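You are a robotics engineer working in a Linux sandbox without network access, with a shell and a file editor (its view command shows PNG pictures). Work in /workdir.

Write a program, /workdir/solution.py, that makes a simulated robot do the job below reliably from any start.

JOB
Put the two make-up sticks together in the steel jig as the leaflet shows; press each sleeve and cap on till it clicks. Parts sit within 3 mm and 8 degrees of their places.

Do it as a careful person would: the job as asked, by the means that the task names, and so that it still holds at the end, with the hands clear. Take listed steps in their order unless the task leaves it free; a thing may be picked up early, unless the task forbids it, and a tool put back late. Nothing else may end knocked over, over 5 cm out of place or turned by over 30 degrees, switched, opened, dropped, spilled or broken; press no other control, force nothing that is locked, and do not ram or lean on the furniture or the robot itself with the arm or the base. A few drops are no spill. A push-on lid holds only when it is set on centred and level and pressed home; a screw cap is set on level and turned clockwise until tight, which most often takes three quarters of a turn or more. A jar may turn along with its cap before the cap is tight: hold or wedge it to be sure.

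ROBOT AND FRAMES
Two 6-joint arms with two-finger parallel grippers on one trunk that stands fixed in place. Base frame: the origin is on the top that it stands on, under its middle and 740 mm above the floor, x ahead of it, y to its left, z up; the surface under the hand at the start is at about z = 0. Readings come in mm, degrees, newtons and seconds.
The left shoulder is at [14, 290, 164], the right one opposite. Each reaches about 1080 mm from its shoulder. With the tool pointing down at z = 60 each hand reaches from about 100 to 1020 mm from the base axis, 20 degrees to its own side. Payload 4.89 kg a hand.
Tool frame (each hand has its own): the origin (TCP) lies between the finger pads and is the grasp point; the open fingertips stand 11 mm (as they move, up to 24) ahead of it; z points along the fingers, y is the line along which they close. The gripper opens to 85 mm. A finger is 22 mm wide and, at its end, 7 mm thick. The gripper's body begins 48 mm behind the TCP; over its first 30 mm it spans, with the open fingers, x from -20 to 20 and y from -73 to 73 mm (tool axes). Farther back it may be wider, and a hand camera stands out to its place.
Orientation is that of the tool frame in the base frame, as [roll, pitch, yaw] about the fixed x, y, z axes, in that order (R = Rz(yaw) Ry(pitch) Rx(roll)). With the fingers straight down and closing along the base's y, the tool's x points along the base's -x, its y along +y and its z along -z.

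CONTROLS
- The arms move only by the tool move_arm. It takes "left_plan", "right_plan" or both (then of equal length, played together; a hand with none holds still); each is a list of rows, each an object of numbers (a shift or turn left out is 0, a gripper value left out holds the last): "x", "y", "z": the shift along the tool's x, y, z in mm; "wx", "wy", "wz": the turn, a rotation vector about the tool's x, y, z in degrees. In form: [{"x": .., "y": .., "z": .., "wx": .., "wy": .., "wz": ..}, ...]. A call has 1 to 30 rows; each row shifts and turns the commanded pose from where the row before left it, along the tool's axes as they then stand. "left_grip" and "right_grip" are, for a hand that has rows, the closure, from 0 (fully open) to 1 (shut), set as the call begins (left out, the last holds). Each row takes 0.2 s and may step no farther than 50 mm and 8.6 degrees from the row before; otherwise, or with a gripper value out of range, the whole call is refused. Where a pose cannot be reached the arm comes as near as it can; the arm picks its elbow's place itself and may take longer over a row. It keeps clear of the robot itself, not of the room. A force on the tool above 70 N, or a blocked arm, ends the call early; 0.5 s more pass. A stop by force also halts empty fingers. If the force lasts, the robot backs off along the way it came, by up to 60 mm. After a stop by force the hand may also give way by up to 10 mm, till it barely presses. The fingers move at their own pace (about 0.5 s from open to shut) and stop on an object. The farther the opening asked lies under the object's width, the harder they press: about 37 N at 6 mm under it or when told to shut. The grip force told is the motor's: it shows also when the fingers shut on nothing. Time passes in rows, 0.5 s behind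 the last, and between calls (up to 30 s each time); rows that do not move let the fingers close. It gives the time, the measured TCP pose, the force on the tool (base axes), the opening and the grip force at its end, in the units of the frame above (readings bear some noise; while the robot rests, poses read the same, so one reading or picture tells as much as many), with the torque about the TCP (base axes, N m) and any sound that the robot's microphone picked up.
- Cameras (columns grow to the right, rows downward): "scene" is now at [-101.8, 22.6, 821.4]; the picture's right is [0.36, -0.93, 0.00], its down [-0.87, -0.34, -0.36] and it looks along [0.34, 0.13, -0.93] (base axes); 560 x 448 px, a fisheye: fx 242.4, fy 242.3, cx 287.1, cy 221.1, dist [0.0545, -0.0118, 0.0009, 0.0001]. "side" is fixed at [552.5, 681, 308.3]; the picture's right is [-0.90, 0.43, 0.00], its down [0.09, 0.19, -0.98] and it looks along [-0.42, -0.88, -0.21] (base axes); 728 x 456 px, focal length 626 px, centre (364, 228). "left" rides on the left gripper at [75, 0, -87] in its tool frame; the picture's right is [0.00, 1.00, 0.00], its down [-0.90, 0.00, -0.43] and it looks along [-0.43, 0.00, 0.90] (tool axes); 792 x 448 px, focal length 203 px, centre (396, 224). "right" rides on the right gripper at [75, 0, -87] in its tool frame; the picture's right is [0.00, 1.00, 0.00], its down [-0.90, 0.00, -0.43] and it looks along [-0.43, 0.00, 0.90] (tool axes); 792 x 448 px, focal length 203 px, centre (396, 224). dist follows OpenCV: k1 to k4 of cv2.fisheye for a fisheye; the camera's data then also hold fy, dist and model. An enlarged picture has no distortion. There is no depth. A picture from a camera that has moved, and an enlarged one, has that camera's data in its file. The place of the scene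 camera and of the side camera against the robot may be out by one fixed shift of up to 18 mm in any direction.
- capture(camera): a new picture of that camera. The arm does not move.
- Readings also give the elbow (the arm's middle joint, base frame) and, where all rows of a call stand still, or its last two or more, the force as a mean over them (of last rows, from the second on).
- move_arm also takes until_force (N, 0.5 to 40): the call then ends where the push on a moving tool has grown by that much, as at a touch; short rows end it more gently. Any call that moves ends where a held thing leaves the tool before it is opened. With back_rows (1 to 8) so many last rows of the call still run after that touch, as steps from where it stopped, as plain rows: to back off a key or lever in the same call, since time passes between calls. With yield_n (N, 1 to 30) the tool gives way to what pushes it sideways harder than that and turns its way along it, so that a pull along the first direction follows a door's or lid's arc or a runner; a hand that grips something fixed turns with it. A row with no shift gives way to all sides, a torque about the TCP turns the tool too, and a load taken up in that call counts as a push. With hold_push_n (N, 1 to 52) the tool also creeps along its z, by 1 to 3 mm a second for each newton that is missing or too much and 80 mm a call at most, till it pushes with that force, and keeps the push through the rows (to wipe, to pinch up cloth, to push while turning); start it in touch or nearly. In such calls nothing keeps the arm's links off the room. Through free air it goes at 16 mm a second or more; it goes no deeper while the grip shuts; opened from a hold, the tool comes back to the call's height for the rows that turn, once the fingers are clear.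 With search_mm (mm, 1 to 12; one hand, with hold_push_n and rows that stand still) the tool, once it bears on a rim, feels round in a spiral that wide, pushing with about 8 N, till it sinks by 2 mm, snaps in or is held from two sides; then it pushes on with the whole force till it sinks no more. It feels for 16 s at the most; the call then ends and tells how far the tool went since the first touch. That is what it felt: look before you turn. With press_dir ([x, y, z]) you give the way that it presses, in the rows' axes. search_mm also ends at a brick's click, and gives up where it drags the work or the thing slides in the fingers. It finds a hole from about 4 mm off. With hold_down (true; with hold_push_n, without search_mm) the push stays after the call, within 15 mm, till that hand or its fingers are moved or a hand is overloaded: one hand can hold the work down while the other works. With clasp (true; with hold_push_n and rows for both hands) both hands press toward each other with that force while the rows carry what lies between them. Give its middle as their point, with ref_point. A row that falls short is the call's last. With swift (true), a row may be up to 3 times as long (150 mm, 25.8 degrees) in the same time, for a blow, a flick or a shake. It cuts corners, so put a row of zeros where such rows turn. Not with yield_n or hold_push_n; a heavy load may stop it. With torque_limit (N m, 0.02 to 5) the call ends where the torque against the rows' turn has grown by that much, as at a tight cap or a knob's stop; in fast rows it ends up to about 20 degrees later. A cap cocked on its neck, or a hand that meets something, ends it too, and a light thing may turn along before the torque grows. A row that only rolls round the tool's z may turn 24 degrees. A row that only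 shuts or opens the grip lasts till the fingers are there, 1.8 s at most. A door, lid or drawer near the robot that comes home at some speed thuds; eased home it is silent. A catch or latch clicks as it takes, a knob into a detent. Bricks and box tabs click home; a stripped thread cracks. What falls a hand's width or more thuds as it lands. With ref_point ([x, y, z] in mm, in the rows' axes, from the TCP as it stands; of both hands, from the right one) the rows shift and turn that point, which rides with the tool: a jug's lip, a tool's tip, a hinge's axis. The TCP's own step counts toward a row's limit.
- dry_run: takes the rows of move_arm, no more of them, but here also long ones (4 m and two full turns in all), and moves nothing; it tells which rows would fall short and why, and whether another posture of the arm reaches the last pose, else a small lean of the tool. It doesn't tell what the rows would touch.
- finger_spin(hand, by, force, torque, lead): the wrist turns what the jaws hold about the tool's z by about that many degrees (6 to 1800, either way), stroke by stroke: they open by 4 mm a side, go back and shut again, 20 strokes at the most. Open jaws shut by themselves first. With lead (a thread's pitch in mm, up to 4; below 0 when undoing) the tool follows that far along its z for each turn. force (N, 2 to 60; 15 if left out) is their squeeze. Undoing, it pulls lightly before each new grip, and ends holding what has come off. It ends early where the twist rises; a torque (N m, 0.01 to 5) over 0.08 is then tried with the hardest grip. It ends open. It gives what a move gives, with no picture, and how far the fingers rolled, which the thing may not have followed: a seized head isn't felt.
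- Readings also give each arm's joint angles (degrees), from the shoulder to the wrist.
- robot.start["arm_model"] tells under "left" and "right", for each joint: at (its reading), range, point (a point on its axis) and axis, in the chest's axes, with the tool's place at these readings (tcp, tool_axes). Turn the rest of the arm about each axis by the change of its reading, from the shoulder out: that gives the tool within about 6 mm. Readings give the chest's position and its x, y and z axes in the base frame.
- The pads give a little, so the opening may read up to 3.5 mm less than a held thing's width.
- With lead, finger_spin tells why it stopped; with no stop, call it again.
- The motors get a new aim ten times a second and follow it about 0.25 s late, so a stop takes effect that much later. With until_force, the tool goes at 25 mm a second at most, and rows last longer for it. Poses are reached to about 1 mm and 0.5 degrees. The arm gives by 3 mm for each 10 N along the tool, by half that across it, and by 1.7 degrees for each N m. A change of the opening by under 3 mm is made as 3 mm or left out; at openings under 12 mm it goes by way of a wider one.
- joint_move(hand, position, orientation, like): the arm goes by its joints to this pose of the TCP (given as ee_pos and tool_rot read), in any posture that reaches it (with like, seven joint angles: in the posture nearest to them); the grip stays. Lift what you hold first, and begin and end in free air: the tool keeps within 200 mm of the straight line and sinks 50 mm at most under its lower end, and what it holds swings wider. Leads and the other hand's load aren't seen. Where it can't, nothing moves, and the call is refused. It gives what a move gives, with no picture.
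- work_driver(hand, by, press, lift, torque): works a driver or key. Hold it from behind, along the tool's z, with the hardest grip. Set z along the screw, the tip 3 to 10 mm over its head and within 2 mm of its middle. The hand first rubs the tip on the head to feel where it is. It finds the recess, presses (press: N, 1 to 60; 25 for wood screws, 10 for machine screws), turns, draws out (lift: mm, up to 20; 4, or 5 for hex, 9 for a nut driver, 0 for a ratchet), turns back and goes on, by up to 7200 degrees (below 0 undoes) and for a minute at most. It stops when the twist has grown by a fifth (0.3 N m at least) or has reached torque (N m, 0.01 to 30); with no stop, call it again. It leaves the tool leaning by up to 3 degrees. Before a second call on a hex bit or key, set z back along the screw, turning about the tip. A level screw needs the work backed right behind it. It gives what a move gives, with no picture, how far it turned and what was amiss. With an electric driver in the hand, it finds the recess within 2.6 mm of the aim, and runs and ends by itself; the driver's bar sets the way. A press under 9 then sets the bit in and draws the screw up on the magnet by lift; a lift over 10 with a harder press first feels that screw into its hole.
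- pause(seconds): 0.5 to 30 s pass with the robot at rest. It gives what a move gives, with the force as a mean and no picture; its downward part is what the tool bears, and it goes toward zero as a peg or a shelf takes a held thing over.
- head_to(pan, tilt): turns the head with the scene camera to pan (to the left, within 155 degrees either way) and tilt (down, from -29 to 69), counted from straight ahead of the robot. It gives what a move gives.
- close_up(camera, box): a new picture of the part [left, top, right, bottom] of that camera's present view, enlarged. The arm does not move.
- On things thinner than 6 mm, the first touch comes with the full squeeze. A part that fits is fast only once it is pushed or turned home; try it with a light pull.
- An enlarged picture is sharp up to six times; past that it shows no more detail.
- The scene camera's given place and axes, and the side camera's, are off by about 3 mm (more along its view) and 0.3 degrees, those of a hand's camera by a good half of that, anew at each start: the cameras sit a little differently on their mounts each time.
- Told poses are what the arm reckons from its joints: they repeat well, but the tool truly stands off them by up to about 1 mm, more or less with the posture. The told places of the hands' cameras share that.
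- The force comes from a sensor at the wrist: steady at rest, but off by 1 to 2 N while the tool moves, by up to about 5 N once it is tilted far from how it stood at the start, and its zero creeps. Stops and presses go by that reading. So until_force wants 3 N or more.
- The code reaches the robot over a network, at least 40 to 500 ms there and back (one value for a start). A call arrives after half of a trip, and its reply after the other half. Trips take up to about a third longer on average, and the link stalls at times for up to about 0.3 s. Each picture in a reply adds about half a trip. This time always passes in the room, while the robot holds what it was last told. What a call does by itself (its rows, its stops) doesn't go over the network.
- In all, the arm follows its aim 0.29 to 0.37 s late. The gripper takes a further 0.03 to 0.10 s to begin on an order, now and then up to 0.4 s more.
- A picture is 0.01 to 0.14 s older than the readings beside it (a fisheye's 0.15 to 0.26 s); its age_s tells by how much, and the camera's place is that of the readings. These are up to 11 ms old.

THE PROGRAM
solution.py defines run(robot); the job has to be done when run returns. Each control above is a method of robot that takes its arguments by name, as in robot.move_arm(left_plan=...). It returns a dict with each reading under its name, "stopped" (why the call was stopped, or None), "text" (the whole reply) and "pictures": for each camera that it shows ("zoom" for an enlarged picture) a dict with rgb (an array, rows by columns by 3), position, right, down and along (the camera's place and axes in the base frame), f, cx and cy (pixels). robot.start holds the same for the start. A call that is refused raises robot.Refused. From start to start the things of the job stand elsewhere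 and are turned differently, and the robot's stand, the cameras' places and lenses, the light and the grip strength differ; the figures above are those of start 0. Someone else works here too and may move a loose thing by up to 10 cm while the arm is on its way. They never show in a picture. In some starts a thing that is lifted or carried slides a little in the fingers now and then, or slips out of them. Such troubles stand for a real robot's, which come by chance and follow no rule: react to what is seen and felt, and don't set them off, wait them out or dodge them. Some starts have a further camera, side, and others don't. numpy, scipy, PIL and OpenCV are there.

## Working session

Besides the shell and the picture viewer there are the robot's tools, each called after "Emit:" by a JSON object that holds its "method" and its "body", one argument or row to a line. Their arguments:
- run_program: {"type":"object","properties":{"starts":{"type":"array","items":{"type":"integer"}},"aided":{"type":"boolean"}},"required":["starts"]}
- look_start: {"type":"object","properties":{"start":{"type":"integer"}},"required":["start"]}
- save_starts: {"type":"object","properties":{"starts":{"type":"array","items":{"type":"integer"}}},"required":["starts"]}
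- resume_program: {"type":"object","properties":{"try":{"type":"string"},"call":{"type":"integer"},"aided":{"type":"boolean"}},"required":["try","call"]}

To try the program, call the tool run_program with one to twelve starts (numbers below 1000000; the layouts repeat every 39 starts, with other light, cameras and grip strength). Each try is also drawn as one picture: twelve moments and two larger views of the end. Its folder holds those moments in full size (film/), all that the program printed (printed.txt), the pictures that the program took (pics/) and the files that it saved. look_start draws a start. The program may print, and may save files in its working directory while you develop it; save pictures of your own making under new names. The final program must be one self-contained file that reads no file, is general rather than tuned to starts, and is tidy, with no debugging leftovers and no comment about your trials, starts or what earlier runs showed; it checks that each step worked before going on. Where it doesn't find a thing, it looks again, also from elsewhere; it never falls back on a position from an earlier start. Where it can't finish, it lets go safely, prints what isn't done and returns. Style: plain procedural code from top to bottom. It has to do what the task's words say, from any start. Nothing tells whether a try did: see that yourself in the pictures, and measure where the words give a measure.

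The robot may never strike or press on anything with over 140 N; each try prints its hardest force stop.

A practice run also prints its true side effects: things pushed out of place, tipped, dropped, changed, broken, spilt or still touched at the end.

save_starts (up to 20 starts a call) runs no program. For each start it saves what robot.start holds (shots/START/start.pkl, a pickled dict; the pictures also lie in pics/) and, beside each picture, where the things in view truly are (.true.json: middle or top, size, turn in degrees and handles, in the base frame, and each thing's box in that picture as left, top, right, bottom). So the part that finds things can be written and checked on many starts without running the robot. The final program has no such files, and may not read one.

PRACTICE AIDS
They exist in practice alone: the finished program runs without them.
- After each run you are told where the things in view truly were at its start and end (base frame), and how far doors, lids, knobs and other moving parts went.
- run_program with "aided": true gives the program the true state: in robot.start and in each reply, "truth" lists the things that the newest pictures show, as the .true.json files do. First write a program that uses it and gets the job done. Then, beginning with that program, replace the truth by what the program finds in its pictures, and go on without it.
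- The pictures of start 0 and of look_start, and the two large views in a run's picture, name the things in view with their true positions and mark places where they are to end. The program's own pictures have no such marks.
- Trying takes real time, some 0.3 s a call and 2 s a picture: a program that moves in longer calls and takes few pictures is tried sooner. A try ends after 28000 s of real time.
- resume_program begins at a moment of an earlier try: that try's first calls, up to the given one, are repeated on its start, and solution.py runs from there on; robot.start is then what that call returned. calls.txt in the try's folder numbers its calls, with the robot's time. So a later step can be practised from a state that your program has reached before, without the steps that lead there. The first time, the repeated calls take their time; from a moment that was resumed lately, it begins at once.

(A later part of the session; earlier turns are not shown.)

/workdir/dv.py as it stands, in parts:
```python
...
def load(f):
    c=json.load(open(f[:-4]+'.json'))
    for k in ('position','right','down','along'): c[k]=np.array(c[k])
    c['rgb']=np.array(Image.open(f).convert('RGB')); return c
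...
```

```bash
cd /workdir && cat src/f_find.py src/g_look.py src/h_plan.py
```

```text
# ---------------------------------------------------------------- finding the loose parts

LEAST_SCORE = 0.7


def pixels_per_mm(view, point):
    return view["f"] / ((point - view["position"]) @ view["along"])


def shows(view, point, margin):
    """Whether the point lies in the picture with this many mm around it."""
    pixel, border = project(view, point), margin * pixels_per_mm(view, point)
    return bool(np.all((pixel > border) & (pixel < np.array(view["rgb"].shape[1::-1]) - border)))


def sightings(job, views, colour):
    """Where patches of this colour, about as large as a part, lie in the open: (view, pixel, place on the table)."""
    seen = []
    for view in views:
        scale = pixels_per_mm(view, at_height(view, np.array(view["rgb"].shape[1::-1]) / 2, 20.0))
        patches = blurred(view, colour, round(6 * scale)) - 0.6 * blurred(view, colour, round(16 * scale))
        peaks = (patches == ndimage.maximum_filter(patches, round(28 * scale))) & (patches > 0.06)
        pixels = np.argwhere(peaks)[np.argsort(-patches[peaks])][:, ::-1]
        sight = at_height(view, pixels[:, None], np.linspace(25, min(260, view["position"][2]), 9)[:, None])
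        in_the_open = np.minimum(to_backdrop(job, sight) + 8, to_stands(job, sight)).min(1, initial=99) > 0
        in_the_open &= np.abs(on_board(job, sight[:, 0])[:, 1]) < TABLE_HALF
        for pixel, place in list(zip(pixels[in_the_open], sight[in_the_open, 0]))[:7]:
            if all(np.linalg.norm(place - other) > 12 for _, _, other in seen):
                seen.append((view, pixel, place))
    return seen


def resting_guesses(job, part, view, pixel):
    """Eight groups of poses (centre, axis) of a part that rests at this pixel: standing, lying or leaning."""
    dice = np.random.default_rng(0)
    axes = level(np.sort(dice.uniform(0, 2 * np.pi, (4, 200))).ravel())
    axes[:, 2] = np.repeat([99, -99, 0, 0, 1.5], [100, 100, 200, 200, 200])
    axes = unit(axes)
    low, high = part.sections[-1][:2]
    offsets = axes * ((low + high - part.length) / 2 + dice.normal(0, (high - low) / 6, (800, 1)))
    heights = np.abs(axes[:, 2:]) * part.length / 2 + np.hypot(axes[:, :1], axes[:, 1:2]) * part.radius + 5
    centres = at_height(view, pixel, heights + offsets[:, 2:]) - offsets + dice.normal(0, 3, (800, 3)) * (1, 1, 0)
    centres[:, 2] -= misfit_with_support(job, part, centres, axes)[0]
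    return np.c_[centres, axes].reshape(8, 100, 6)


def resting_fit(job, views, name, sighting):
    """The pose of a resting part that explains a sighting best: its score, centre and axis."""
    part, (first_view, pixel, place) = PARTS[name], sighting
    views = [view for view in views if view is first_view or shows(view, place, 25)]

    def score(states, blur_mm):
        centres, axes = states[:, :3], unit(states[:, 3:])
        floating, uneven = misfit_with_support(job, part, centres, axes)
        askew = ramp(np.minimum(np.abs(axes[:, 2]), np.hypot(axes[:, 0], axes[:, 1])), 0.05, 0.35)
        scores = [likeness(view, part, centres, axes, round(max(blur_mm * pixels_per_mm(view, place), 0.7), 1))
                  for view in views]
        return (0.7 * np.mean(scores, 0) + 0.3 * np.max(scores, 0)
                - 0.004 * np.minimum(floating ** 2, 150) - askew * 0.06 * np.clip(uneven - 1, 0, 10))

    states = np.array([group[score(group, 2.0).argmax()] for group in resting_guesses(job, part, first_view, pixel)])
    for blur_mm, size in ((1.5, 2.5), (0.5, 1.2), (0.35, 0.5)):
        states, scores = climb(lambda s: score(s, blur_mm), states, size * np.array([1, 1, 1, 0.05, 0.05, 0.05]))
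        best = states[scores.argmax()]
        if scores.max() < LEAST_SCORE / 2:
            break
        states = np.r_[states[scores > scores.max() - 0.4], [best * (1, 1, 1, -1, -1, -1)]]
    centre, axis = best[:3], unit(best[3:])
    return scores.max(), centre, -axis if part.kind == "sleeve" and axis[2] < 0 else axis


def overlap(name, pose, other, other_pose):
    """Whether two parts would take up the same place, as seen from above."""
    cores = [centre + np.linspace(-1, 1, 5)[:, None] * axis * max(PARTS[n].length / 2 - 8, 0)
             for n, (centre, axis) in ((name, pose), (other, other_pose))]
    apart = np.linalg.norm((cores[0][:, None] - cores[1])[..., :2], axis=-1).min()
    return apart < 0.7 * (PARTS[name].radius + PARTS[other].radius)


def parts_in(job, views, names):
    """The poses of those of the named parts that the pictures show."""
    found = {}
    job.dbg = []  #DBG
    for colour in {PARTS[name].sections[-1][3] for name in names}:
        seen = sightings(job, views, colour)
        choices = []
        for name in names:
            if PARTS[name].sections[-1][3] == colour:
                fits = [(name, *resting_fit(job, views, name, sighting)) for sighting in seen]
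                job.dbg += [(f[1], f[0], f[2:]) for f in fits]  #DBG
                choices.append([None] + [fit for fit in fits if fit[1] > LEAST_SCORE and not any(
                    overlap(name, fit[2:], other, job.poses[other]) for other in job.seated)])
        sets = [[fit for fit in choice if fit] for choice in itertools.product(*choices)]
        sets = [s for s in sets if len(s) < 2 or not overlap(s[0][0], s[0][2:], s[1][0], s[1][2:])]
        found.update({fit[0]: fit[2:] for fit in max(sets, key=lambda s: sum(fit[1] - LEAST_SCORE for fit in s))})
    return found


# ---------------------------------------------------------------- looking


def look(job, hand, point, half, without_fingers=True):
    """A studied close picture of the place, with the hand's own fingers blanked out if asked."""
    view = study(close_view(job, hand, point, half), job.colour[hand])
    if without_fingers:
        p, R = tool_pose(job, hand)
        balls = gripper_balls(job.now[hand + "_width"])
        free = np.ones(view["rgb"].shape[:2], np.uint8)
        for side in (-1, 1):
            finger = balls[(side * balls[:, 1] > 0) & (balls[:, 2] > -50)]
            corners = finger[:, None, :3] + (finger[:, None, 3:] + 2.5) * np.r_[np.eye(3), -np.eye(3)]
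            pixels = project(view, p + corners.reshape(-1, 3) @ R.T)
            cv2.fillConvexPoly(free, cv2.convexHull(pixels.astype(np.int32)), 0)
        view["gradients"] *= free[..., None]
        view["colours"]["black"] *= free
    return view


def jig_curves(view, middles, turns, sides):
    """The edges of the jig's top and of its pockets in a picture, for each place and turn of the jig."""
    corners = JIG_HALF * np.array([(1, 1), (-1, 1), (-1, -1), (1, -1), (1, 1)])
    curves = [np.concatenate([np.linspace(a, b, 14) for a, b in zip(corners, corners[1:])])]
    circle = level(np.linspace(0, 2 * np.pi, 49))[:, :2]
    curves += [POCKET_RADIUS[stick] * circle + (0, side * POCKET_ASIDE) for stick, side in sides.items()]
    x, y = level(turns)[:, None], level(turns + np.pi / 2)[:, None]
    return [project(view, middles[:, None] + curve[:, :1] * x + curve[:, 1:] * y) for curve in curves]


def fit_jig(job, view, sides, reach):
    """The jig near its place on the board: its score and the middles of its top and of its pockets' mouths."""
    middle = from_board(job, JIG_ON_BOARD, JIG_TOP)
    scale = pixels_per_mm(view, middle)

    def score(states, blur):
        curves = jig_curves(view, states[:, :3], states[:, 3], sides)
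        return sum(weight * edge_along(view, *pieces(curve), blur) for weight, curve in zip((1, 2, 2), curves)) / (
            100 * view["f"] / ((states[:, :3] - view["position"]) @ view["along"]))

    turn = np.arctan2(job.board_axes[1, 0], job.board_axes[0, 0])
    states = np.array([(*(middle + (x, y, 0)), turn) for x in (-reach, 0, reach) for y in (-reach, 0, reach)])
    for blur, size in ((round(1.2 * scale, 1), 2.0), (round(0.4 * scale, 1), 0.8), (1.0, 0.3)):
        states, scores = climb(lambda s: score(s, blur), states, size * np.array([1, 1, 1, 0.01]))
    best = states[scores.argmax()]
    dbg_curves(job, "jig", view, [c[0] for c in jig_curves(view, best[None, :3], best[3:], sides)])  #DBG
    return scores.max(), best[:3], {stick: best[:3] + side * POCKET_ASIDE * level(best[3] + np.pi / 2)
                                    for stick, side in sides.items()}


def upright_fit(view, name, centre, ways, spreads, sunk=0.0):
    """The score and the centre of an upright part that is likely to be off by `spreads` mm along `ways`."""
    scale = pixels_per_mm(view, centre)

    def score(shifts, blur_mm, caution=0.09):
        axes, blur = np.tile(UP, (len(shifts), 1)), max(round(blur_mm * scale, 1), 1.0)
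        return (likeness(view, PARTS[name], centre + shifts @ ways, axes, blur, sunk)
                - caution * np.sum((shifts / spreads) ** 2, 1))

    shifts = np.array(list(itertools.product(*(np.arange(-2 * s, 2 * s + 0.1) for s in spreads))))
    shifts = shifts[np.argsort(-score(shifts, 0.6))[:12]]
    for blur_mm, size in ((0.3, 0.5), (0.15, 0.2)):
        shifts, scores = climb(lambda s: score(s, blur_mm), shifts, size, rounds=8)
    best = shifts[scores.argmax()]
    return score(best[None], 0.3, 0)[0], centre + best @ ways


def settled(job, view, name, centre, axis):
    """A fitted pose, made plumb or level if it nearly is, and slid along the line of sight onto its support."""
    if abs(axis[2]) > np.cos(np.radians(9)):
        axis = np.sign(axis[2]) * UP
    elif abs(axis[2]) < np.sin(np.radians(6)):
        axis = unit(axis * (1, 1, 0))
    ray = unit(centre - view["position"])
    centres = centre + np.linspace(-5, 5, 41)[:, None] * ray
    floating = misfit_with_support(job, PARTS[name], centres, np.tile(axis, (41, 1)))[0]
    return centres[np.argmin(np.abs(floating) + 0.05 * np.abs(np.linspace(-5, 5, 41)))], axis


def find_board(job):
    """Find the board from above with both hands' cameras, then the jig on it from close by."""
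    seen = {}
    for hand in HANDS:
        seen[hand] = board_in(job.robot.capture(camera=hand)["pictures"][hand])
        job.ncall += 1  #DBG
    if None in seen.values():
        return False
    turn = np.mean([board[1] for board in seen.values()])
    job.board = np.mean([board[0] for board in seen.values()], 0)
    job.board_axes = np.array([level(turn), level(turn + np.pi / 2)])[:, :2].T
    job.colour = {hand: board[2] for hand, board in seen.items()}
    middle = from_board(job, JIG_ON_BOARD, JIG_TOP)
    for hand, azimuth in itertools.product(sorted(HANDS, key=lambda h: -HANDS[h] * middle[1]), (np.pi, np.pi / 2, -np.pi / 2)):
        R = tool_axes(-UP, level(np.array(azimuth)))
        p = middle + 120 * UP - 50 * R[:, 0]
        if room_at(job, hand, p, R, 85)[0] > 5 and all(park(job, h) for h in HANDS if h != hand) and travel(job, hand, p, R):
            job.hand = hand
            view = look(job, hand, middle, 70)
            fits = [(fit_jig(job, view, sides, 6), sides) for sides in ({"black": 1, "pink": -1}, {"black": -1, "pink": 1})]
            (score, found, pockets), job.sides = max(fits, key=lambda fit: fit[0][0])
            dbg(job, "jig", [fit[0][0].round(2) for fit in fits], found, found - middle)  #DBG
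            if score > 1.5:
                job.board = job.board + (found - middle)[:2]
                job.pockets = {stick: np.r_[pocket[:2], JIG_TOP] for stick, pocket in pockets.items()}
                job.drift = {hand: np.r_[job.board - board[0], 0] for hand, board in seen.items()}
                return True
    return False


def survey(job):
    """Find all loose parts anew from above."""
    views = []
    if all([park(job, hand) for hand in HANDS]):
        for hand in HANDS:
            view = table_view(job, hand)
            views.append(study(dict(view, position=view["position"] + job.drift[hand]), job.colour[hand]))
    found = parts_in(job, views, [name for name in PARTS if name not in job.seated])
    job.poses = {name: job.poses[name] for name in job.seated}
    job.poses.update({name: settled(job, views[0], name, *pose) for name, pose in found.items()})
    for view in views: dbg_fit(job, "survey", view, [(n, *p) for n, p in found.items()])  #DBG
    dbg(job, "survey", {n: (job.poses[n][0].round().tolist(), round(tilt_of(job.poses[n][1]))) for n in found})  #DBG


def look_again(job, hand, name):
    """Measure a loose part from close by; False if it is not there."""
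    centre, _ = job.poses[name]
    view = look(job, hand, centre, 48)
    seen = [s for s in sightings(job, [view], PARTS[name].sections[-1][3]) if np.linalg.norm((s[2] - centre)[:2]) < 45]
    fits = [resting_fit(job, [view], name, sighting) for sighting in seen]
    fits = [fit for fit in fits if fit[0] > LEAST_SCORE and np.linalg.norm(fit[1] - centre) < 14]
    if not fits:
        dbg_fit(job, "missing " + name, view, [(name, *job.poses[name])])  #DBG
        return False
    score, centre, axis = max(fits, key=lambda fit: fit[0])
    dbg_fit(job, "close " + name, view, [(name, centre, axis)])  #DBG
    dbg(job, "close", name, score, centre, tilt_of(axis), "moved", centre - job.poses[name][0])  #DBG
    centre, axis = settled(job, view, name, centre, axis)
    if axis[2] == 1:
        centre = upright_fit(view, name, centre, np.eye(3)[:2], (2, 2))[1]
    dbg(job, "  settled", centre, axis, truth(job, name))  #DBG
    job.poses[name] = centre, axis
    return True


# ---------------------------------------------------------------- choosing a grip

STAND_OFF, CARRY_HEIGHT = 75.0, 160.0
ROUND_THE_CLOCK = np.radians(np.arange(0, 360, 15))


def fitting(job, hand, name, p, R, spare):
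    """The room for tool poses at which the fingers are to be both shut on the part and open by `spare` mm."""
    width = 2 * PARTS[name].radius
    room = room_at(job, hand, p, R, width + spare, name)
    fits = room > 0
    if fits.any():
        room[fits] = np.minimum(room[fits], room_at(job, hand, p[fits], R[fits], width, name))
    return room


def clear_way(job, hand, name, p, R, spare):
    """Whether the tool can come to this pose along its fingers and leave it upward."""
    back = np.array([10, 22, 40, STAND_OFF])[:, None] * R[:, 2]
    up = np.array([0.15, 0.4, 0.7, 1.0])[:, None] * (CARRY_HEIGHT - p[2]) * UP
    return room_at(job, hand, np.r_[p - back, p + up], [R] * 8, 2 * PARTS[name].radius + spare, name).min() > 0


def grips_on(name, centre, axis, leans):
    """Tool poses whose pads lie along the part, leaning by these angles from its axis, and how well each holds."""
    part = PARTS[name]
    tip = tip_reach(2 * part.radius)
    firm = part.sections[0][1]
    if leans == [0]:
        places = [(KINDS[part.kind].tips, 0)]
    else:
        places = list(itertools.product(firm * np.array([0.3, 0.45, 0.6, 0.75]), (-1, 1.5, 4, 8)))
    roll, lean, height, depth = np.array([(a, b, *c) for a in ROUND_THE_CLOCK for b in np.radians(leans) for c in places]).T
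    u, v = square_to(axis)
    y = np.cos(roll)[:, None] * u + np.sin(roll)[:, None] * v
    z = np.sin(lean)[:, None] * np.cross(axis, y) - np.cos(lean)[:, None] * axis
    R = np.stack([np.cross(y, z), y, z], -1)
    p = centre + (height - part.length / 2)[:, None] * axis + (depth - tip)[:, None] * z
    heights = np.arange(0.5, firm)
    core = (centre + (heights - part.length / 2)[:, None] * axis - p[:, None]) @ R
    on_pad = (np.abs(core[..., 0]) < 11) & (core[..., 2] < tip) & (core[..., 2] > tip - 37)
    contact = on_pad.sum(1)
    off_middle = np.abs(on_pad @ heights / np.maximum(contact, 1) - 0.55 * part.length)
    merit = 0.4 * np.minimum(contact, 22) - 0.15 * off_middle - 6 * np.abs(y[:, 2]) - 3 * np.abs(np.abs(lean) - np.pi / 4)
    usable = (contact >= 9) & (z[:, 2] < -0.4)
    return p[usable], R[usable], merit[usable]


def rest_for(job, name, grip):
    """The best tool pose at which a part in this grip is stood or laid on a free spot of the board, or None."""
    part, standing = PARTS[name], grip.purpose != "lay"
    grid = np.array([(x, y) for x in (-110, 45, 75, 100) for y in range(-240, 241, 40)], float)
    spots = from_board(job, grid, BOARD_TOP + 3)
    reach = part.radius if standing else np.hypot(part.radius, part.length / 2)
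    free = (to_furniture(job, spots + 3.1 * UP, reach + 4) > 6) & (to_parts(job, spots, name) > reach + 25)
    spots = spots[free] + ((part.length / 2 if standing else part.radius) - 3) * UP
    held = np.array([grip.axis, (0, 1, 0), np.cross([0.0, 1.0, 0.0], grip.axis)])
    aims = [(UP if standing else level(a), level(a + np.pi / 2)) for a in ROUND_THE_CLOCK[::2]]
    turns = [np.array([a, s * b, np.cross(s * b, a)]).T @ held for a, b in aims for s in (1, -1)]
    turns = np.array([R for R in turns if R[2, 2] < -0.3]).reshape(-1, 3, 3)
    R = np.tile(turns, (len(spots), 1, 1))
    spots = np.repeat(spots, len(turns), 0)
    p = spots - R @ grip.centre
    room = fitting(job, grip.hand, name, p, R, 16)
    merit = np.minimum(room, 15) - 0.02 * np.linalg.norm(spots - job.pockets[part.stick] - (70, 0, 0), axis=1)
    for i in np.argsort(-merit)[:40]:
        if room[i] > 2 and clear_way(job, grip.hand, name, p[i], R[i], 16):
            return p[i], R[i]
    return None


def stands_firmly(job, name):
    """Whether the part stands right way up with all of its foot on one level."""
    centre, axis = job.poses[name]
    rim = centre - PARTS[name].length / 2 * UP + (PARTS[name].radius + 2) * level(ROUND_THE_CLOCK)
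    return axis[2] == 1 and np.ptp(to_furniture(job, rim + UP)) < 0.5


def choose_grip(job, name):
    """The best way to take a loose part: to put it in, else to stand it up, else to lay it down elsewhere."""
    centre, axis = job.poses[name]
    axes = [axis, -axis] if PARTS[name].kind == "sleeve" else [axis]
    first = "put in" if stands_firmly(job, name) else "stand"
    for purpose, leans in ((first, [0]), ("stand", [30, 45, 60]), ("lay", [60, 90, 120, 135])):
        options = []
        for hand, axis in itertools.product(HANDS, axes):
            p, R, merit = grips_on(name, centre, axis, leans if leans == [0] else leans + [-lean for lean in leans])
            merit = merit + HANDS[hand] * centre[1] / 150 + job.dice.normal(0, 0.1 + job.tries, len(p))
            merit += 1.5 * (hand == job.hand)
            merit -= 1.5 * np.abs(joints_for(job, hand, p, R)[0][:, 5] - present_joints(job, hand)[5]) / np.pi
            for spare in (16, 9):
                room = fitting(job, hand, name, p, R, spare)
                options += [(merit[i] + min(room[i], 8) + spare / 4, hand, p[i], R[i], spare, axis)
                            for i in np.flatnonzero(room > 0)]
        for _, hand, p, R, spare, axis in sorted(options, key=lambda option: -option[0])[:40]:
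            grip = Record(purpose=purpose, hand=hand, p=p, R=R, spare=spare, centre=(centre - p) @ R, axis=axis @ R)
            if clear_way(job, hand, name, p, R, spare) and (purpose == "put in" or rest_for(job, name, grip)):
                return grip
    return None
```

```bash
cd /workdir && cat src/i_work.py; cat dev_tail.py build.sh ed.py lg.sh tv.py
```

```text
# ---------------------------------------------------------------- handling a part

GIVE = np.array([0.15, 0.15, 0.3])  # mm for each newton, along the tool's axes


def force_on(job, hand):
    return np.array(job.now[hand + "_ft_force"], float)


def ease(job, hand, free_force):
    """Take back the push that the tool has gained since it was free."""
    for _ in range(3):
        p, R = tool_pose(job, hand)
        push = force_on(job, hand) - free_force
        if np.linalg.norm(push) < 4:
            return
        slide(job, hand, p + R @ (GIVE * (push @ R)), step=4)


def holding(job, hand, name):
    return abs(job.now[hand + "_width"] - 2 * PARTS[name].radius) < 1.6


def squeeze(job, hand, name):
    """Close the fingers on the part; True if it is between them."""
    set_opening(job, hand, 2 * PARTS[name].radius - KINDS[PARTS[name].kind].squeeze)
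    play(job, hand, [{}])
    return holding(job, hand, name)


def rise(job, hand):
    p, _ = tool_pose(job, hand)
    return p[2] > CARRY_HEIGHT - 3 or slide(job, hand, np.r_[p[:2], CARRY_HEIGHT])


def let_go(job, hand, name, spare=16):
    """Open the fingers and draw them back clear of the part."""
    set_opening(job, hand, 2 * PARTS[name].radius + spare)
    job.held = None
    p, R = tool_pose(job, hand)
    slide(job, hand, p - 60 * R[:, 2], step=15)
    rise(job, hand)


def take(job, name, grip):
    """Close the fingers on the part and lift it; True if it is in the hand."""
    hand = grip.hand
    set_opening(job, hand, 2 * PARTS[name].radius + grip.spare)
    free_force = force_on(job, hand)
    if not slide(job, hand, grip.p, grip.R, step=5, until_force=6):
        ease(job, hand, free_force)
    p, R = tool_pose(job, hand)
    dbg(job, "take", name, grip.purpose, hand, "short", np.linalg.norm(p - grip.p), "spare", grip.spare, "tool z", grip.R[:, 2], "x", grip.R[:, 0])  #DBG
    if np.linalg.norm(p - grip.p) > 4 or not squeeze(job, hand, name):
        dbg(job, "FAIL take", name, job.now[hand + "_width"])  #DBG
        let_go(job, hand, name, grip.spare)
        return False
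    dbg(job, "  width", job.now[hand + "_width"], "grip", job.now[hand + "_gripper_force"], "F", force_on(job, hand) - free_force)  #DBG
    centre, axis = grip.p + grip.R @ grip.centre, grip.R @ grip.axis
    grip.centre, grip.axis = ((centre - p) @ R) * (1, 0, 1), unit((axis @ R) * (1, 0, 1))
    job.held = name
    del job.poses[name]
    return rise(job, hand) and holding(job, hand, name)


def lower_to_touch(job, hand, p, R, step, force):
    """Lower the tool toward this pose till it bears on something; True if it does."""
    free_force = force_on(job, hand)
    touched = not slide(job, hand, p, R, step=step, until_force=force)
    ease(job, hand, free_force)
    return touched


def set_down(job, name, grip):
    """Stand or lay the held part on a free spot of the board; True if it is there."""
    hand, rest = grip.hand, rest_for(job, name, grip)
    if rest is None:
        return False
    p, R = rest
    if not (travel(job, hand, np.r_[p[:2], CARRY_HEIGHT], R) and slide(job, hand, p + 28 * UP, R, step=15)):
        return False
    lower_to_touch(job, hand, p - 8 * UP, R, 1.5, 4)
    dbg(job, "set down", name, "at", tool_pose(job, hand)[0] - p)  #DBG
    if not holding(job, hand, name):
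        return False
    job.poses[name] = p + R @ grip.centre, UP if grip.purpose != "lay" else unit((R @ grip.axis) * (1, 1, 0))
    let_go(job, hand, name)
    return True


def empty_the_hand(job):
    """Put down whatever is still held, over the board in front of the jig if the hand can get there."""
    name, hand = job.held, job.hand
    if name and holding(job, hand, name):
        dbg(job, "FAIL still holding", name)  #DBG
        rise(job, hand)
        travel(job, hand, from_board(job, (80, 40 * HANDS[hand]), CARRY_HEIGHT), tool_axes(-UP, [-1.0, 0, 0]))
        lower_to_touch(job, hand, tool_pose(job, hand)[0] * (1, 1, 0), None, 3, 5)
        let_go(job, hand, name)
    job.held = None
    rise(job, hand)


# ---------------------------------------------------------------- putting a part in


def stack_of(job, stick):
    return [name for name in job.seated if PARTS[name].stick == stick]


def top_of(job, stick):
    """The height of the highest thing at this stick's pocket."""
    return max([JIG_TOP] + [KINDS[PARTS[name].kind].seat + PARTS[name].length for name in stack_of(job, stick)])


def tool_height(name, foot):
    """The height of the TCP when the part is held for putting in with its foot at this height."""
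    part = PARTS[name]
    return foot + KINDS[part.kind].tips + tip_reach(2 * part.radius)


def look_at_stack(job, hand, stick):
    """Where the newest part of this stick stands, or its empty pocket; None if it is not seen there."""
    pocket, below = job.pockets[stick], stack_of(job, stick)
    if below:
        under, centre = PARTS[below[-1]], job.poses[below[-1]][0]
        view = look(job, hand, centre + 5 * UP, 38)
        sunk = (JIG_TOP if under.kind == "base" else KINDS["cap"].seat) - KINDS[under.kind].seat
        score, seat = upright_fit(view, below[-1], centre, np.eye(3)[:2], (4, 4), sunk)
        dbg_fit(job, "stack " + below[-1], view, [(below[-1], seat, UP)])  #DBG
    else:
        score, _, pockets = fit_jig(job, look(job, hand, pocket, 45), job.sides, 2)
        seat = at_height(hand_view(job, hand), project(hand_view(job, hand), pockets[stick]), JIG_TOP)
    dbg(job, "stack", below[-1:], hand, score, (seat - pocket)[:2], [truth(job, n) for n in below[-1:]])  #DBG
    return np.r_[seat[:2], top_of(job, stick)] if score > LEAST_SCORE else None


def aim_at_seat(job, hand, name):
    """Measure where the part is to go, with the empty hand turned as it will be when it brings the part.

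    Seat and part are then seen along the same rays, so that the camera's errors cancel.
    Gives the seat's place and the tool's axes, or None.
    """
    part = PARTS[name]
    pocket, top = job.pockets[part.stick], top_of(job, part.stick)
    inward = unit(from_board(job, JIG_ON_BOARD, JIG_TOP) - pocket)
    heights = (CARRY_HEIGHT, top + STAND_OFF, tool_height(name, top), tool_height(name, KINDS[part.kind].seat))
    places = np.array([(*pocket[:2], z) for z in heights])
    for turn in np.radians([0, 180, 30, -30, 150, -150, 60, -60, 120, -120, 90, -90]):
        R = tool_axes(-UP, Rotation.from_rotvec(turn * UP).apply(inward))
        if room_at(job, hand, places, [R] * 4, 2 * part.radius + 16).min() < 2:
            continue
        set_opening(job, hand, 70)
        if rise(job, hand) and travel(job, hand, places[0], R) and slide(job, hand, places[1], R):
            seat = look_at_stack(job, hand, part.stick)
            if seat is not None and rise(job, hand):
                return seat, R
    return None


def foot_in_hand(job, name, grip):
    """Where the foot of the upright part is in the tool's frame, after any slide between the pads."""
    part, (p, R) = PARTS[name], tool_pose(job, grip.hand)
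    centre = p + R @ grip.centre
    view = look(job, grip.hand, centre - 4 * UP, part.length / 2 + 14, without_fingers=False)
    score, centre = upright_fit(view, name, centre, R.T, (1.5, 1.5, 12))
    dbg_fit(job, "held " + name, view, [(name, centre, UP)])  #DBG
    dbg(job, "held", name, score, "shift", (centre - p) @ R - grip.centre, "true", truth(job, name, p, R), "grip", grip.centre)  #DBG
    return (centre - part.length / 2 * UP - p) @ R


def lower_in(job, hand, name, at_rim, R):
    """Lower the held part from where its foot is level with the rim to its seat; gives how much is still to go."""
    part = PARTS[name]
    goal = at_rim - (top_of(job, part.stick) - KINDS[part.kind].seat) * UP
    if slide(job, hand, at_rim - 5 * UP, R, step=1.0, until_force=4):
        slide(job, hand, goal - 5 * UP, R, step=1.5, until_force=6)
    dbg(job, "  down", tool_pose(job, hand)[0] - goal, "rim at", (at_rim - goal)[2])  #DBG
    if tool_pose(job, hand)[0][2] - goal[2] > 4 and holding(job, hand, name) and not clicked(job):
        play(job, hand, [{}, {}], hold_push_n=10, search_mm=3)
        dbg(job, "  search", tool_pose(job, hand)[0] - goal)  #DBG
    return tool_pose(job, hand)[0][2] - goal[2]


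def clicked(job):
    return any("snap" in line for line in job.heard)


def press(job, hand, pushes, free_force):
    """Push harder and harder till there is a click, then ease off; True if there was one."""
    for push in pushes:
        if not clicked(job):
            z = tool_pose(job, hand)[0]  #DBG
            play(job, hand, [{}] * 6, hold_push_n=push)
            dbg(job, "  press", push, "moved", tool_pose(job, hand)[0] - z, "F", force_on(job, hand) - free_force, "w", job.now[hand + "_width"])  #DBG
    ease(job, hand, free_force)
    return clicked(job)


def press_from_above(job, name, grip, free_force):
    """Let go of the sleeve or cap and press it on with the fingertips; takes it again if it does not click."""
    hand, part = grip.hand, PARTS[name]
    p, R = tool_pose(job, hand)
    opening = PRESS_OPENING[name]
    on_top = np.r_[(p + grip.centre[0] * R[:, 0])[:2], KINDS[part.kind].seat + part.length + tip_reach(opening)]
    set_opening(job, hand, 2 * part.radius + 16)
    slide(job, hand, on_top + 12 * UP, R, step=15)
    set_opening(job, hand, opening)
    slide(job, hand, on_top - 3 * UP, R, step=1.0, until_force=5)
    dbg(job, "  tips on top", tool_pose(job, hand)[0] - on_top, "w", job.now[hand + "_width"])  #DBG
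    if job.now["stopped"] and tool_pose(job, hand)[0][2] < on_top[2] + 3.5:
        press(job, hand, (20, 30, 40, 52), free_force)
    slide(job, hand, on_top + 12 * UP, R, step=5)
    if not clicked(job):
        set_opening(job, hand, 2 * part.radius + 16)
        slide(job, hand, p, R, step=5, until_force=6)
        squeeze(job, hand, name)
    return clicked(job)


def put_in(job, name, grip, seat, R):
    """Bring the held part to its seat and put it in; True if it sits there."""
    hand, part = grip.hand, PARTS[name]
    if not travel(job, hand, np.r_[seat[:2], CARRY_HEIGHT], R):
        return False
    at_rim = seat - R @ foot_in_hand(job, name, grip)
    if not slide(job, hand, at_rim + 7 * UP, R, step=5, until_force=8):
        return False
    job.heard, free_force = [], force_on(job, hand)
    done = lower_in(job, hand, name, at_rim, R) < 4 and holding(job, hand, name)
    if part.kind in ("sleeve", "cap"):
        done = clicked(job) or (done and (press(job, hand, GRIP_PUSHES, free_force) or press_from_above(job, name, grip, free_force)))
    ease(job, hand, free_force)
    dbg(job, "put in" if done else "FAIL put in", name)  #DBG
    if not done:
        return False
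    job.seated.append(name)
    job.poses[name] = np.r_[job.pockets[part.stick][:2], KINDS[part.kind].seat + part.length / 2], UP
    let_go(job, hand, name)
    set_opening(job, hand, 70)
    if look_at_stack(job, hand, part.stick) is None and not clicked(job):
        dbg(job, "FAIL not seen in place", name)  #DBG
        job.seated.remove(name)
        del job.poses[name]
    return name in job.seated


def refitted(job, name, grip):
    """The same grip on the part as it is now seen, if that still fits."""
    centre, axis = job.poses[name]
    before = grip.R @ grip.axis
    if PARTS[name].kind == "sleeve" and axis @ before < 0:
        axis = -axis
    if axis @ before < np.cos(np.radians(15)) or (grip.purpose == "put in") != stands_firmly(job, name):
        return None
    R = Rotation.from_rotvec(np.cross(before, axis)).as_matrix() @ grip.R
    p = centre - R @ grip.centre
    if fitting(job, grip.hand, name, p[None], R[None], grip.spare)[0] > 0:
        return Record(**dict(vars(grip), p=p, R=R))
    return None


def come_close(job, name):
    """Choose a grip, go near and look again till the grip fits what is seen there; gives the grip or None."""
    grip = choose_grip(job, name)
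    for _ in range(4):
        if grip is None or not all(park(job, other) for other in HANDS if other != grip.hand):
            dbg(job, "FAIL no grip or no park", name, grip is None)  #DBG
            return None
        hand = job.hand = grip.hand
        if grip.purpose == "put in" and not job.seats.get(hand):
            job.seats[hand] = aim_at_seat(job, hand, name)
            if job.seats[hand] is None:
                dbg(job, "FAIL no seat", name)  #DBG
                return None
        set_opening(job, hand, 60)
        if not travel(job, hand, grip.p - STAND_OFF * grip.R[:, 2], grip.R) or not look_again(job, hand, name):
            dbg(job, "FAIL no way or not there", name)  #DBG
            return None
        near = grip
        grip = refitted(job, name, grip) or choose_grip(job, name)
        if (grip and (grip.hand, grip.purpose) == (hand, near.purpose) and np.trace(grip.R.T @ near.R) > 2.9
                and np.linalg.norm(grip.p - near.p) < 12):
            return grip if slide(job, hand, grip.p - 45 * grip.R[:, 2], grip.R) else None
    dbg(job, "FAIL grip does not settle", name)  #DBG
    return None


def fetch_and_put_in(job, name):
    """One go at a part, from wherever it lies to its seat; True if it is seated."""
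    job.seats = {}
    for _ in range(4):
        grip = come_close(job, name) if name in job.poses else None
        if grip is None or not take(job, name, grip):
            return False
        if grip.purpose == "put in" and put_in(job, name, grip, *job.seats[grip.hand]):
            return True
        if not (holding(job, grip.hand, name) and rise(job, grip.hand) and set_down(job, name, grip)):
            return False
    return False


def run(robot):
    start = robot.start
    job = Record(robot=robot, now=start, heard=[], poses={}, seated=[], held=None, hand=None, tries=0,
                 dice=np.random.default_rng(0), board=np.array([300.0, 0.0]), board_axes=np.eye(2),
                 shoulder={hand: np.add(start["chest position"], start["arm_model"][hand]["point"][0]) for hand in HANDS})
    for hand in HANDS:
        slide(job, hand, np.r_[tool_pose(job, hand)[0][:2], 400.0], step=40)
    if not (all([park(job, hand) for hand in HANDS]) and find_board(job)):
        print("Not done: the jig was not found.")
        return
    for name in PARTS:
        for job.tries in range(6):
            if job.tries or name not in job.poses:
                survey(job)
            if fetch_and_put_in(job, name):
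                break
            dbg(job, "RETRY", name)  #DBG
            empty_the_hand(job)
        else:
            print("Not done:", ", ".join(name for name in PARTS if name not in job.seated))
            break
    for hand in HANDS:
        park(job, hand)


np.set_printoptions(precision=2, suppress=True, linewidth=200)
LOG = []
def dbg(job, *a):
    LOG.append(f"{job.now['time']:6.1f} c{getattr(job,'ncall',0):<3d} " + " ".join(f"{x:.2f}" if isinstance(x, (float, np.floating)) else str(x) for x in a))
    open("log.txt", "w").write("\n".join(LOG) + "\n")
def dbg_fit(job, tag, view, items):
    img = view["rgb"].copy()
    for name, c, a in items:
        part = PARTS[name]; u, v = square_to(a); t = np.linspace(0, 2 * np.pi, 40)[:, None]
        for low, high, r, *_ in part.sections:
            for h in (low, high):
                P = project(view, c + a * (h - part.length / 2) + r * (np.cos(t) * u + np.sin(t) * v))
                cv2.polylines(img, [np.round(P * 16).astype('i4')], False, (255, 255, 0) if h == part.length else (0, 255, 0), 1, cv2.LINE_AA, 4)
    dbg_save(job, tag, view, img)
def dbg_curves(job, tag, view, curves):
    img = view["rgb"].copy()
    for P in curves:
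        cv2.polylines(img, [np.round(P * 16).astype('i4')], False, (0, 255, 0), 1, cv2.LINE_AA, 4)
    dbg_save(job, tag, view, img)
def dbg_save(job, tag, view, img):
    import pickle
    job.nfit = getattr(job, "nfit", 0) + 1
    name = f"f{job.nfit:03d}_{tag.replace(' ', '_')}"
    cv2.putText(img, name, (4, 20), 0, 0.7, (255, 255, 0), 2)
    cv2.imwrite(name + ".jpg", img[..., ::-1], [1, 88])
    state = {k: getattr(job, k, None) for k in ("poses", "seated", "board", "board_axes", "shoulder", "colour", "pockets", "held", "hand", "truth", "sides", "drift", "ncall")}
    state["now"] = {k: v for k, v in job.now.items() if k not in ("pictures", "truth")}
    pickle.dump((state, {k: view[k] for k in ("position", "right", "down", "along", "f", "cx", "cy")}), open(name + ".pkl", "wb"))
    dbg(job, "pic", name)
def truth(job, name, p=None, R=None):
    a, b = name.split()
    for t in getattr(job, "truth", []):
        if a in t["name"] and b in t["name"]:
            c = np.array(t["centre"])
            return (c.tolist() if p is None else ((c - p) @ R).round(1).tolist()), t["tilt"]
#!/bin/bash
# ./build.sh [extra files]  -> solution.py with debug lines ; ./build.sh final -> without
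cd /workdir
if [ "$1" = final ]; then cat src/[a-y]_*.py | grep -v '#DBG$' > solution.py; else cat src/[a-y]_*.py dev_tail.py "$@" > solution.py; fi
python3 -c "import ast;ast.parse(open('solution.py').read())"
def sub(path, old, new):
    path='/workdir/'+path
    s=open(path).read(); assert s.count(old)==1,(path,old,s.count(old)); open(path,'w').write(s.replace(old,new))
def between(path, a, b, new):
    path='/workdir/'+path
    s=open(path).read(); i=s.index(a); j=s.index(b,i+1) if b else len(s); open(path,'w').write(s[:i]+new+s[j:])
#!/bin/bash
# lg.sh RUN_startK [from_call [to_call]]
grep -v ' pic ' runs/$1/log.txt | sed 's/stopped in row [0-9]* ([a-z]* hand)://; s/ the force on the to[a-z ]* \[\]/ touch/; s/np.float64//g' | awk -v a=${2:-0} -v b=${3:-9999} '{c=substr($2,2)+0; if (c>=a && c<=b) print}' | grep -v '! *touch$' | cut -c1-${W:-190}
from solution import *
import dv,glob,json,time
from mont import mont
def shortname(n):
    for k in PARTS:
        a,b=k.split()
        if a in n and b in n: return k
def draw(img,view,name,c,a,col=(0,255,0)):
    part=PARTS[name]; u,v=square_to(a); t=np.linspace(0,2*np.pi,40)[:,None]
    for low,high,r,*_ in part.sections:
        for h,cc in ((low,col),(high,(255,255,0) if high==part.length else col)):
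            P=project(view,c+a*(h-part.length/2)+r*(np.cos(t)*u+np.sin(t)*v))
            cv2.polylines(img,[np.round(P*16).astype('i4')],False,cc,1,cv2.LINE_AA,4)
def dataset(d):
    L=json.load(open(d+'/log.json')); T={shortname(k) or k:t for k,t in L['T'].items()}
    B={h:board_in(dv.load(glob.glob(d+f'/pics/00[1-9]_{h}.png')[0])) for h in HANDS}
    job=Record(board=np.array(T['blue work board']['centre'][:2],float),board_axes=np.eye(2),poses={},shoulder={h:np.array([60.,420*s,164]) for h,s in HANDS.items()})
    return L['log'],T,B,job,sorted(glob.glob(d+'/pics/*zoom.png'))
import pickle
def restore(path):
    """path: runs/NNN_startK/fNNN_xxx.pkl -> job, raw view (with rgb), hand"""
    import os
    st,v=pickle.load(open(path,'rb')); d=os.path.dirname(path)
    job=Record(**st); job.tries=0; job.dice=np.random.default_rng(0); job.heard=[]
    best=None
    for f in glob.glob(d+'/pics/*zoom.json'):
        j=json.load(open(f)); e=np.linalg.norm(np.array(j['position'])-v['position'])+abs(j['cx']-v['cx'])+abs(j['f']-v['f'])+0.01*abs(int(os.path.basename(f)[:3])-job.ncall)
        if best is None or e<best[0]: best=(e,f)
    v['rgb']=dv.load(best[1][:-5]+'.png')['rgb']
    hand=min(HANDS,key=lambda h:np.linalg.norm(np.array(job.now[h+'_ee_pos'])-v['position']))
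    return job,v,hand
import solution
solution.dbg=lambda job,*a:print('   ',*a)
solution.dbg_save=lambda job,tag,view,img:SHOTS.append(img)
SHOTS=[]
def offline(path):
    job,v,hand=restore(path)
    v=on_hand(job,hand,v)
    solution.close_view=lambda *a:dict(v)
    return job,v,hand
```

```bash
cd /workdir && ls runs | tail -12 && ls runs/013_start8 | grep jpg | tr '\n' ' ' && python3 - <<'E'
import pickle
s=pickle.load(open('shots/0/start.pkl','rb'))
m=s['arm_model']['right']
print({k:v for k,v in m.items() if k in('range','at')})
E
head -30 truth_tab.txt | cut -c1-220; cat mont.py
```

```text
010_start4
011_start0
012_start0
012_start1
013_start1
013_start12
013_start16
013_start2
013_start3
013_start4
013_start5
013_start8
f001_jig.jpg f002_jig.jpg f003_survey.jpg f004_survey.jpg f005_jig.jpg f006_close_black_base.jpg f007_held_black_base.jpg f008_stack_black_base.jpg f009_close_pink_base.jpg f010_jig.jpg f011_close_pink_base.jpg f012_survey.jpg f013_survey.jpg f014_jig.jpg f015_close_pink_base.jpg f016_survey.jpg f017_survey.jpg f018_jig.jpg f019_close_pink_base.jpg f020_survey.jpg f021_survey.jpg f022_close_pink_base.jpg f023_jig.jpg f024_close_pink_base.jpg f025_held_pink_base.jpg f026_stack_pink_base.jpg f027_close_foundation_refill.jpg f028_survey.jpg f029_survey.jpg f030_close_foundation_refill.jpg f031_stack_black_base.jpg f032_close_foundation_refill.jpg f033_held_foundation_refill.jpg f034_stack_foundation_refill.jpg f035_stack_pink_base.jpg f036_close_blush_refill.jpg f037_survey.jpg f038_survey.jpg f039_stack_pink_base.jpg f040_close_blush_refill.jpg f041_held_blush_refill.jpg f042_stack_blush_refill.jpg f043_close_slim_sleeve.jpg f044_close_slim_sleeve.jpg f045_close_slim_sleeve.jpg f046_stack_foundation_refill.jpg f047_close_slim_sleeve.jpg f048_held_slim_sleeve.jpg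 f049_stack_slim_sleeve.jpg f050_stack_blush_refill.jpg f051_close_wide_sleeve.jpg f052_held_wide_sleeve.jpg f053_stack_wide_sleeve.jpg f054_close_black_cap.jpg f055_survey.jpg f056_survey.jpg f057_close_black_cap.jpg f058_close_black_cap.jpg f059_stack_slim_sleeve.jpg f060_close_black_cap.jpg f061_held_black_cap.jpg f062_stack_black_cap.jpg f063_close_pink_cap.jpg f064_stack_wide_sleeve.jpg f065_close_pink_cap.jpg f066_held_pink_cap.jpg f067_stack_pink_cap.jpg {'at': [-20.5, -15.31, 0.0, 107.71, 92.49, 90.01, -20.47], 'range': [[-170.0, 170.0], [-95.0, 112.0], [0.0, 0.0], [2.0, 164.0], [-66.0, 273.0], [-170.0, 170.0], [-175.0, 175.0]]}
== start 0 ['scene', 'right', 'left', 'side'] L [551.4, 104.5, 253.8] R [462.7, -427.6, 315.6] [21.3, 68.8] [0.1, 0.1, 164.1]
   black stick cap      [410.0, 48.0, 21.0] [26.0, 26.0, 50.0] yaw 116.0 tilt 90 [8.0, 34.0] 
   black twist base     [282.0, 174.0, 18.0] [26.0, 26.0, 20.0] yaw 121.0 tilt 0 [8.0, 28.0] 
   blue work board      [316.0, -105.0, 7.0] [560.0, 280.0, 14.0] yaw -90.0 tilt 0 [0.0, 14.0] 
   blush refill         [192.0, -193.0, 32.0] [25.0, 25.0, 48.0] yaw 95.0 tilt 0 [8.0, 56.0] 
   foundation refill    [314.0, 240.0, 28.0] [18.0, 18.0, 56.0] yaw -88.0 tilt 0 [0.0, 56.0] 
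   pink stick cap       [209.0, -354.0, 25.0] [34.0, 34.0, 42.0] yaw -117.0 tilt 90 [8.0, 42.0] 
   pink twist base      [371.0, -437.0, 10.0] [34.0, 34.0, 20.0] yaw -48.0 tilt 0 [0.0, 20.0] 
   slim gold sleeve     [436.0, 129.0, 19.0] [22.0, 22.0, 43.0] yaw 160.0 tilt 90 [8.0, 30.0] 
   steel jig            [286.0, -105.0, 18.0] [130.0, 56.0, 20.0] yaw -90.0 tilt 0 [8.0, 28.0] 
   stick leaflet        [597.0, -154.0, 133.0] [420.0, 193.0, 265.0] yaw -94.0 tilt 0 [0.0, 265.0] 
   wide gold sleeve     [223.0, -258.0, 26.0] [29.0, 29.0, 35.0] yaw -112.0 tilt 0 [8.0, 43.0] 
== start 1 ['scene', 'right', 'left', 'side'] L [549.0, 383.2, 342.4] R [554.8, -80.7, 259.2] [-0.1, 68.8] [-0.0, 0.0, 163.9]
   black stick cap      [396.0, 117.0, 21.0] [26.0, 26.0, 50.0] yaw -75.0 tilt 90 [8.0, 34.0] 
   black twist base     [293.0, 99.0, 18.0] [26.0, 26.0, 20.0] yaw 178.0 tilt 0 [8.0, 28.0] 
   blue work board      [316.0, -5.0, 7.0] [560.0, 280.0, 14.0] yaw -90.0 tilt 0 [0.0, 14.0] 
   blush refill         [429.0, -39.0, 32.0] [25.0, 25.0, 48.0] yaw 48.0 tilt 0 [8.0, 56.0] 
   foundation refill    [395.0, 59.0, 36.0] [18.0, 18.0, 56.0] yaw 153.0 tilt 0 [8.0, 64.0] 
   pink stick cap       [441.0, 21.0, 25.0] [34.0, 34.0, 42.0] yaw 117.0 tilt 90 [8.0, 42.0] 
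   pink twist base      [268.0, -272.0, 18.0] [34.0, 34.0, 20.0] yaw -26.0 tilt 0 [8.0, 28.0] 
   slim gold sleeve     [397.0, 241.0, 19.0] [22.0, 22.0, 43.0] yaw -176.0 tilt 90 [8.0, 30.0] 
   steel jig            [286.0, -5.0, 18.0] [130.0, 56.0, 20.0] yaw -90.0 tilt 0 [8.0, 28.0] 
   stick leaflet        [595.0, -12.0, 133.0] [420.0, 193.0, 265.0] yaw -85.0 tilt 0 [0.0, 265.0] 
   wide gold sleeve     [227.0, 169.0, 26.0] [29.0, 29.0, 35.0] yaw -115.0 tilt 0 [8.0, 43.0] 
== start 2 ['scene', 'right', 'left', 'side'] L [556.0, 382.8, 342.8] R [538.8, -156.5, 356.9] [0.9, 68.8] [0.1, -0.1, 163.9]
   black stick cap      [392.0, 74.0, 21.0] [26.0, 26.0, 50.0] yaw -179.0 tilt 90 [7.0, 36.0] 
   black twist base     [240.0, 262.0, 18.0] [26.0, 26.0, 20.0] yaw -52.0 tilt 0 [8.0, 28.0] 
   blush refill         [93.0, -81.0, 12.0] [25.0, 25.0, 48.0] yaw 91.0 tilt 90 [-5.0, 29.0] 
   foundation refill    [314.0, 131.0, 36.0] [18.0, 18.0, 56.0] yaw -176.0 tilt 0 [8.0, 64.0] 
   pink stick cap       [249.0, -157.0, 25.0] [34.0, 34.0, 42.0] yaw 155.0 tilt 90 [2.0, 47.0] 
import sys
from PIL import Image, ImageDraw
def mont(fs,out,cols=3,w=None,label=True):
    ims=[Image.open(f).convert('RGB') if isinstance(f,str) else Image.fromarray(f) for f in fs]
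    if w: ims=[i.resize((w,int(i.height*w/i.width)),Image.LANCZOS) for i in ims]
    W=max(i.width for i in ims);H=max(i.height for i in ims)
    rows=(len(ims)+cols-1)//cols
    M=Image.new('RGB',(W*cols,H*rows))
    for k,i in enumerate(ims):
        if label and isinstance(fs[k],str): ImageDraw.Draw(i).text((2,2),'/'.join(fs[k].split('/')[-3:]).replace('/pics',''),fill=(255,255,0))
        M.paste(i,((k%cols)*W,(k//cols)*H))
    M.save(out)
if __name__=='__main__':
    mont(sys.argv[4:],sys.argv[1],int(sys.argv[2]),int(sys.argv[3]) or None)
```

```bash
cd /workdir && python3 mont.py /tmp/m.png 3 600 runs/013_start8/f004*.jpg runs/013_start8/f006*.jpg runs/013_start8/f009*.jpg runs/013_start8/f011*.jpg runs/013_start8/f054*.jpg runs/013_start8/f058*.jpg runs/013_start8/f060*.jpg runs/013_start8/f061*.jpg runs/013_start8/f065*.jpg
```

```text
(no output)
```

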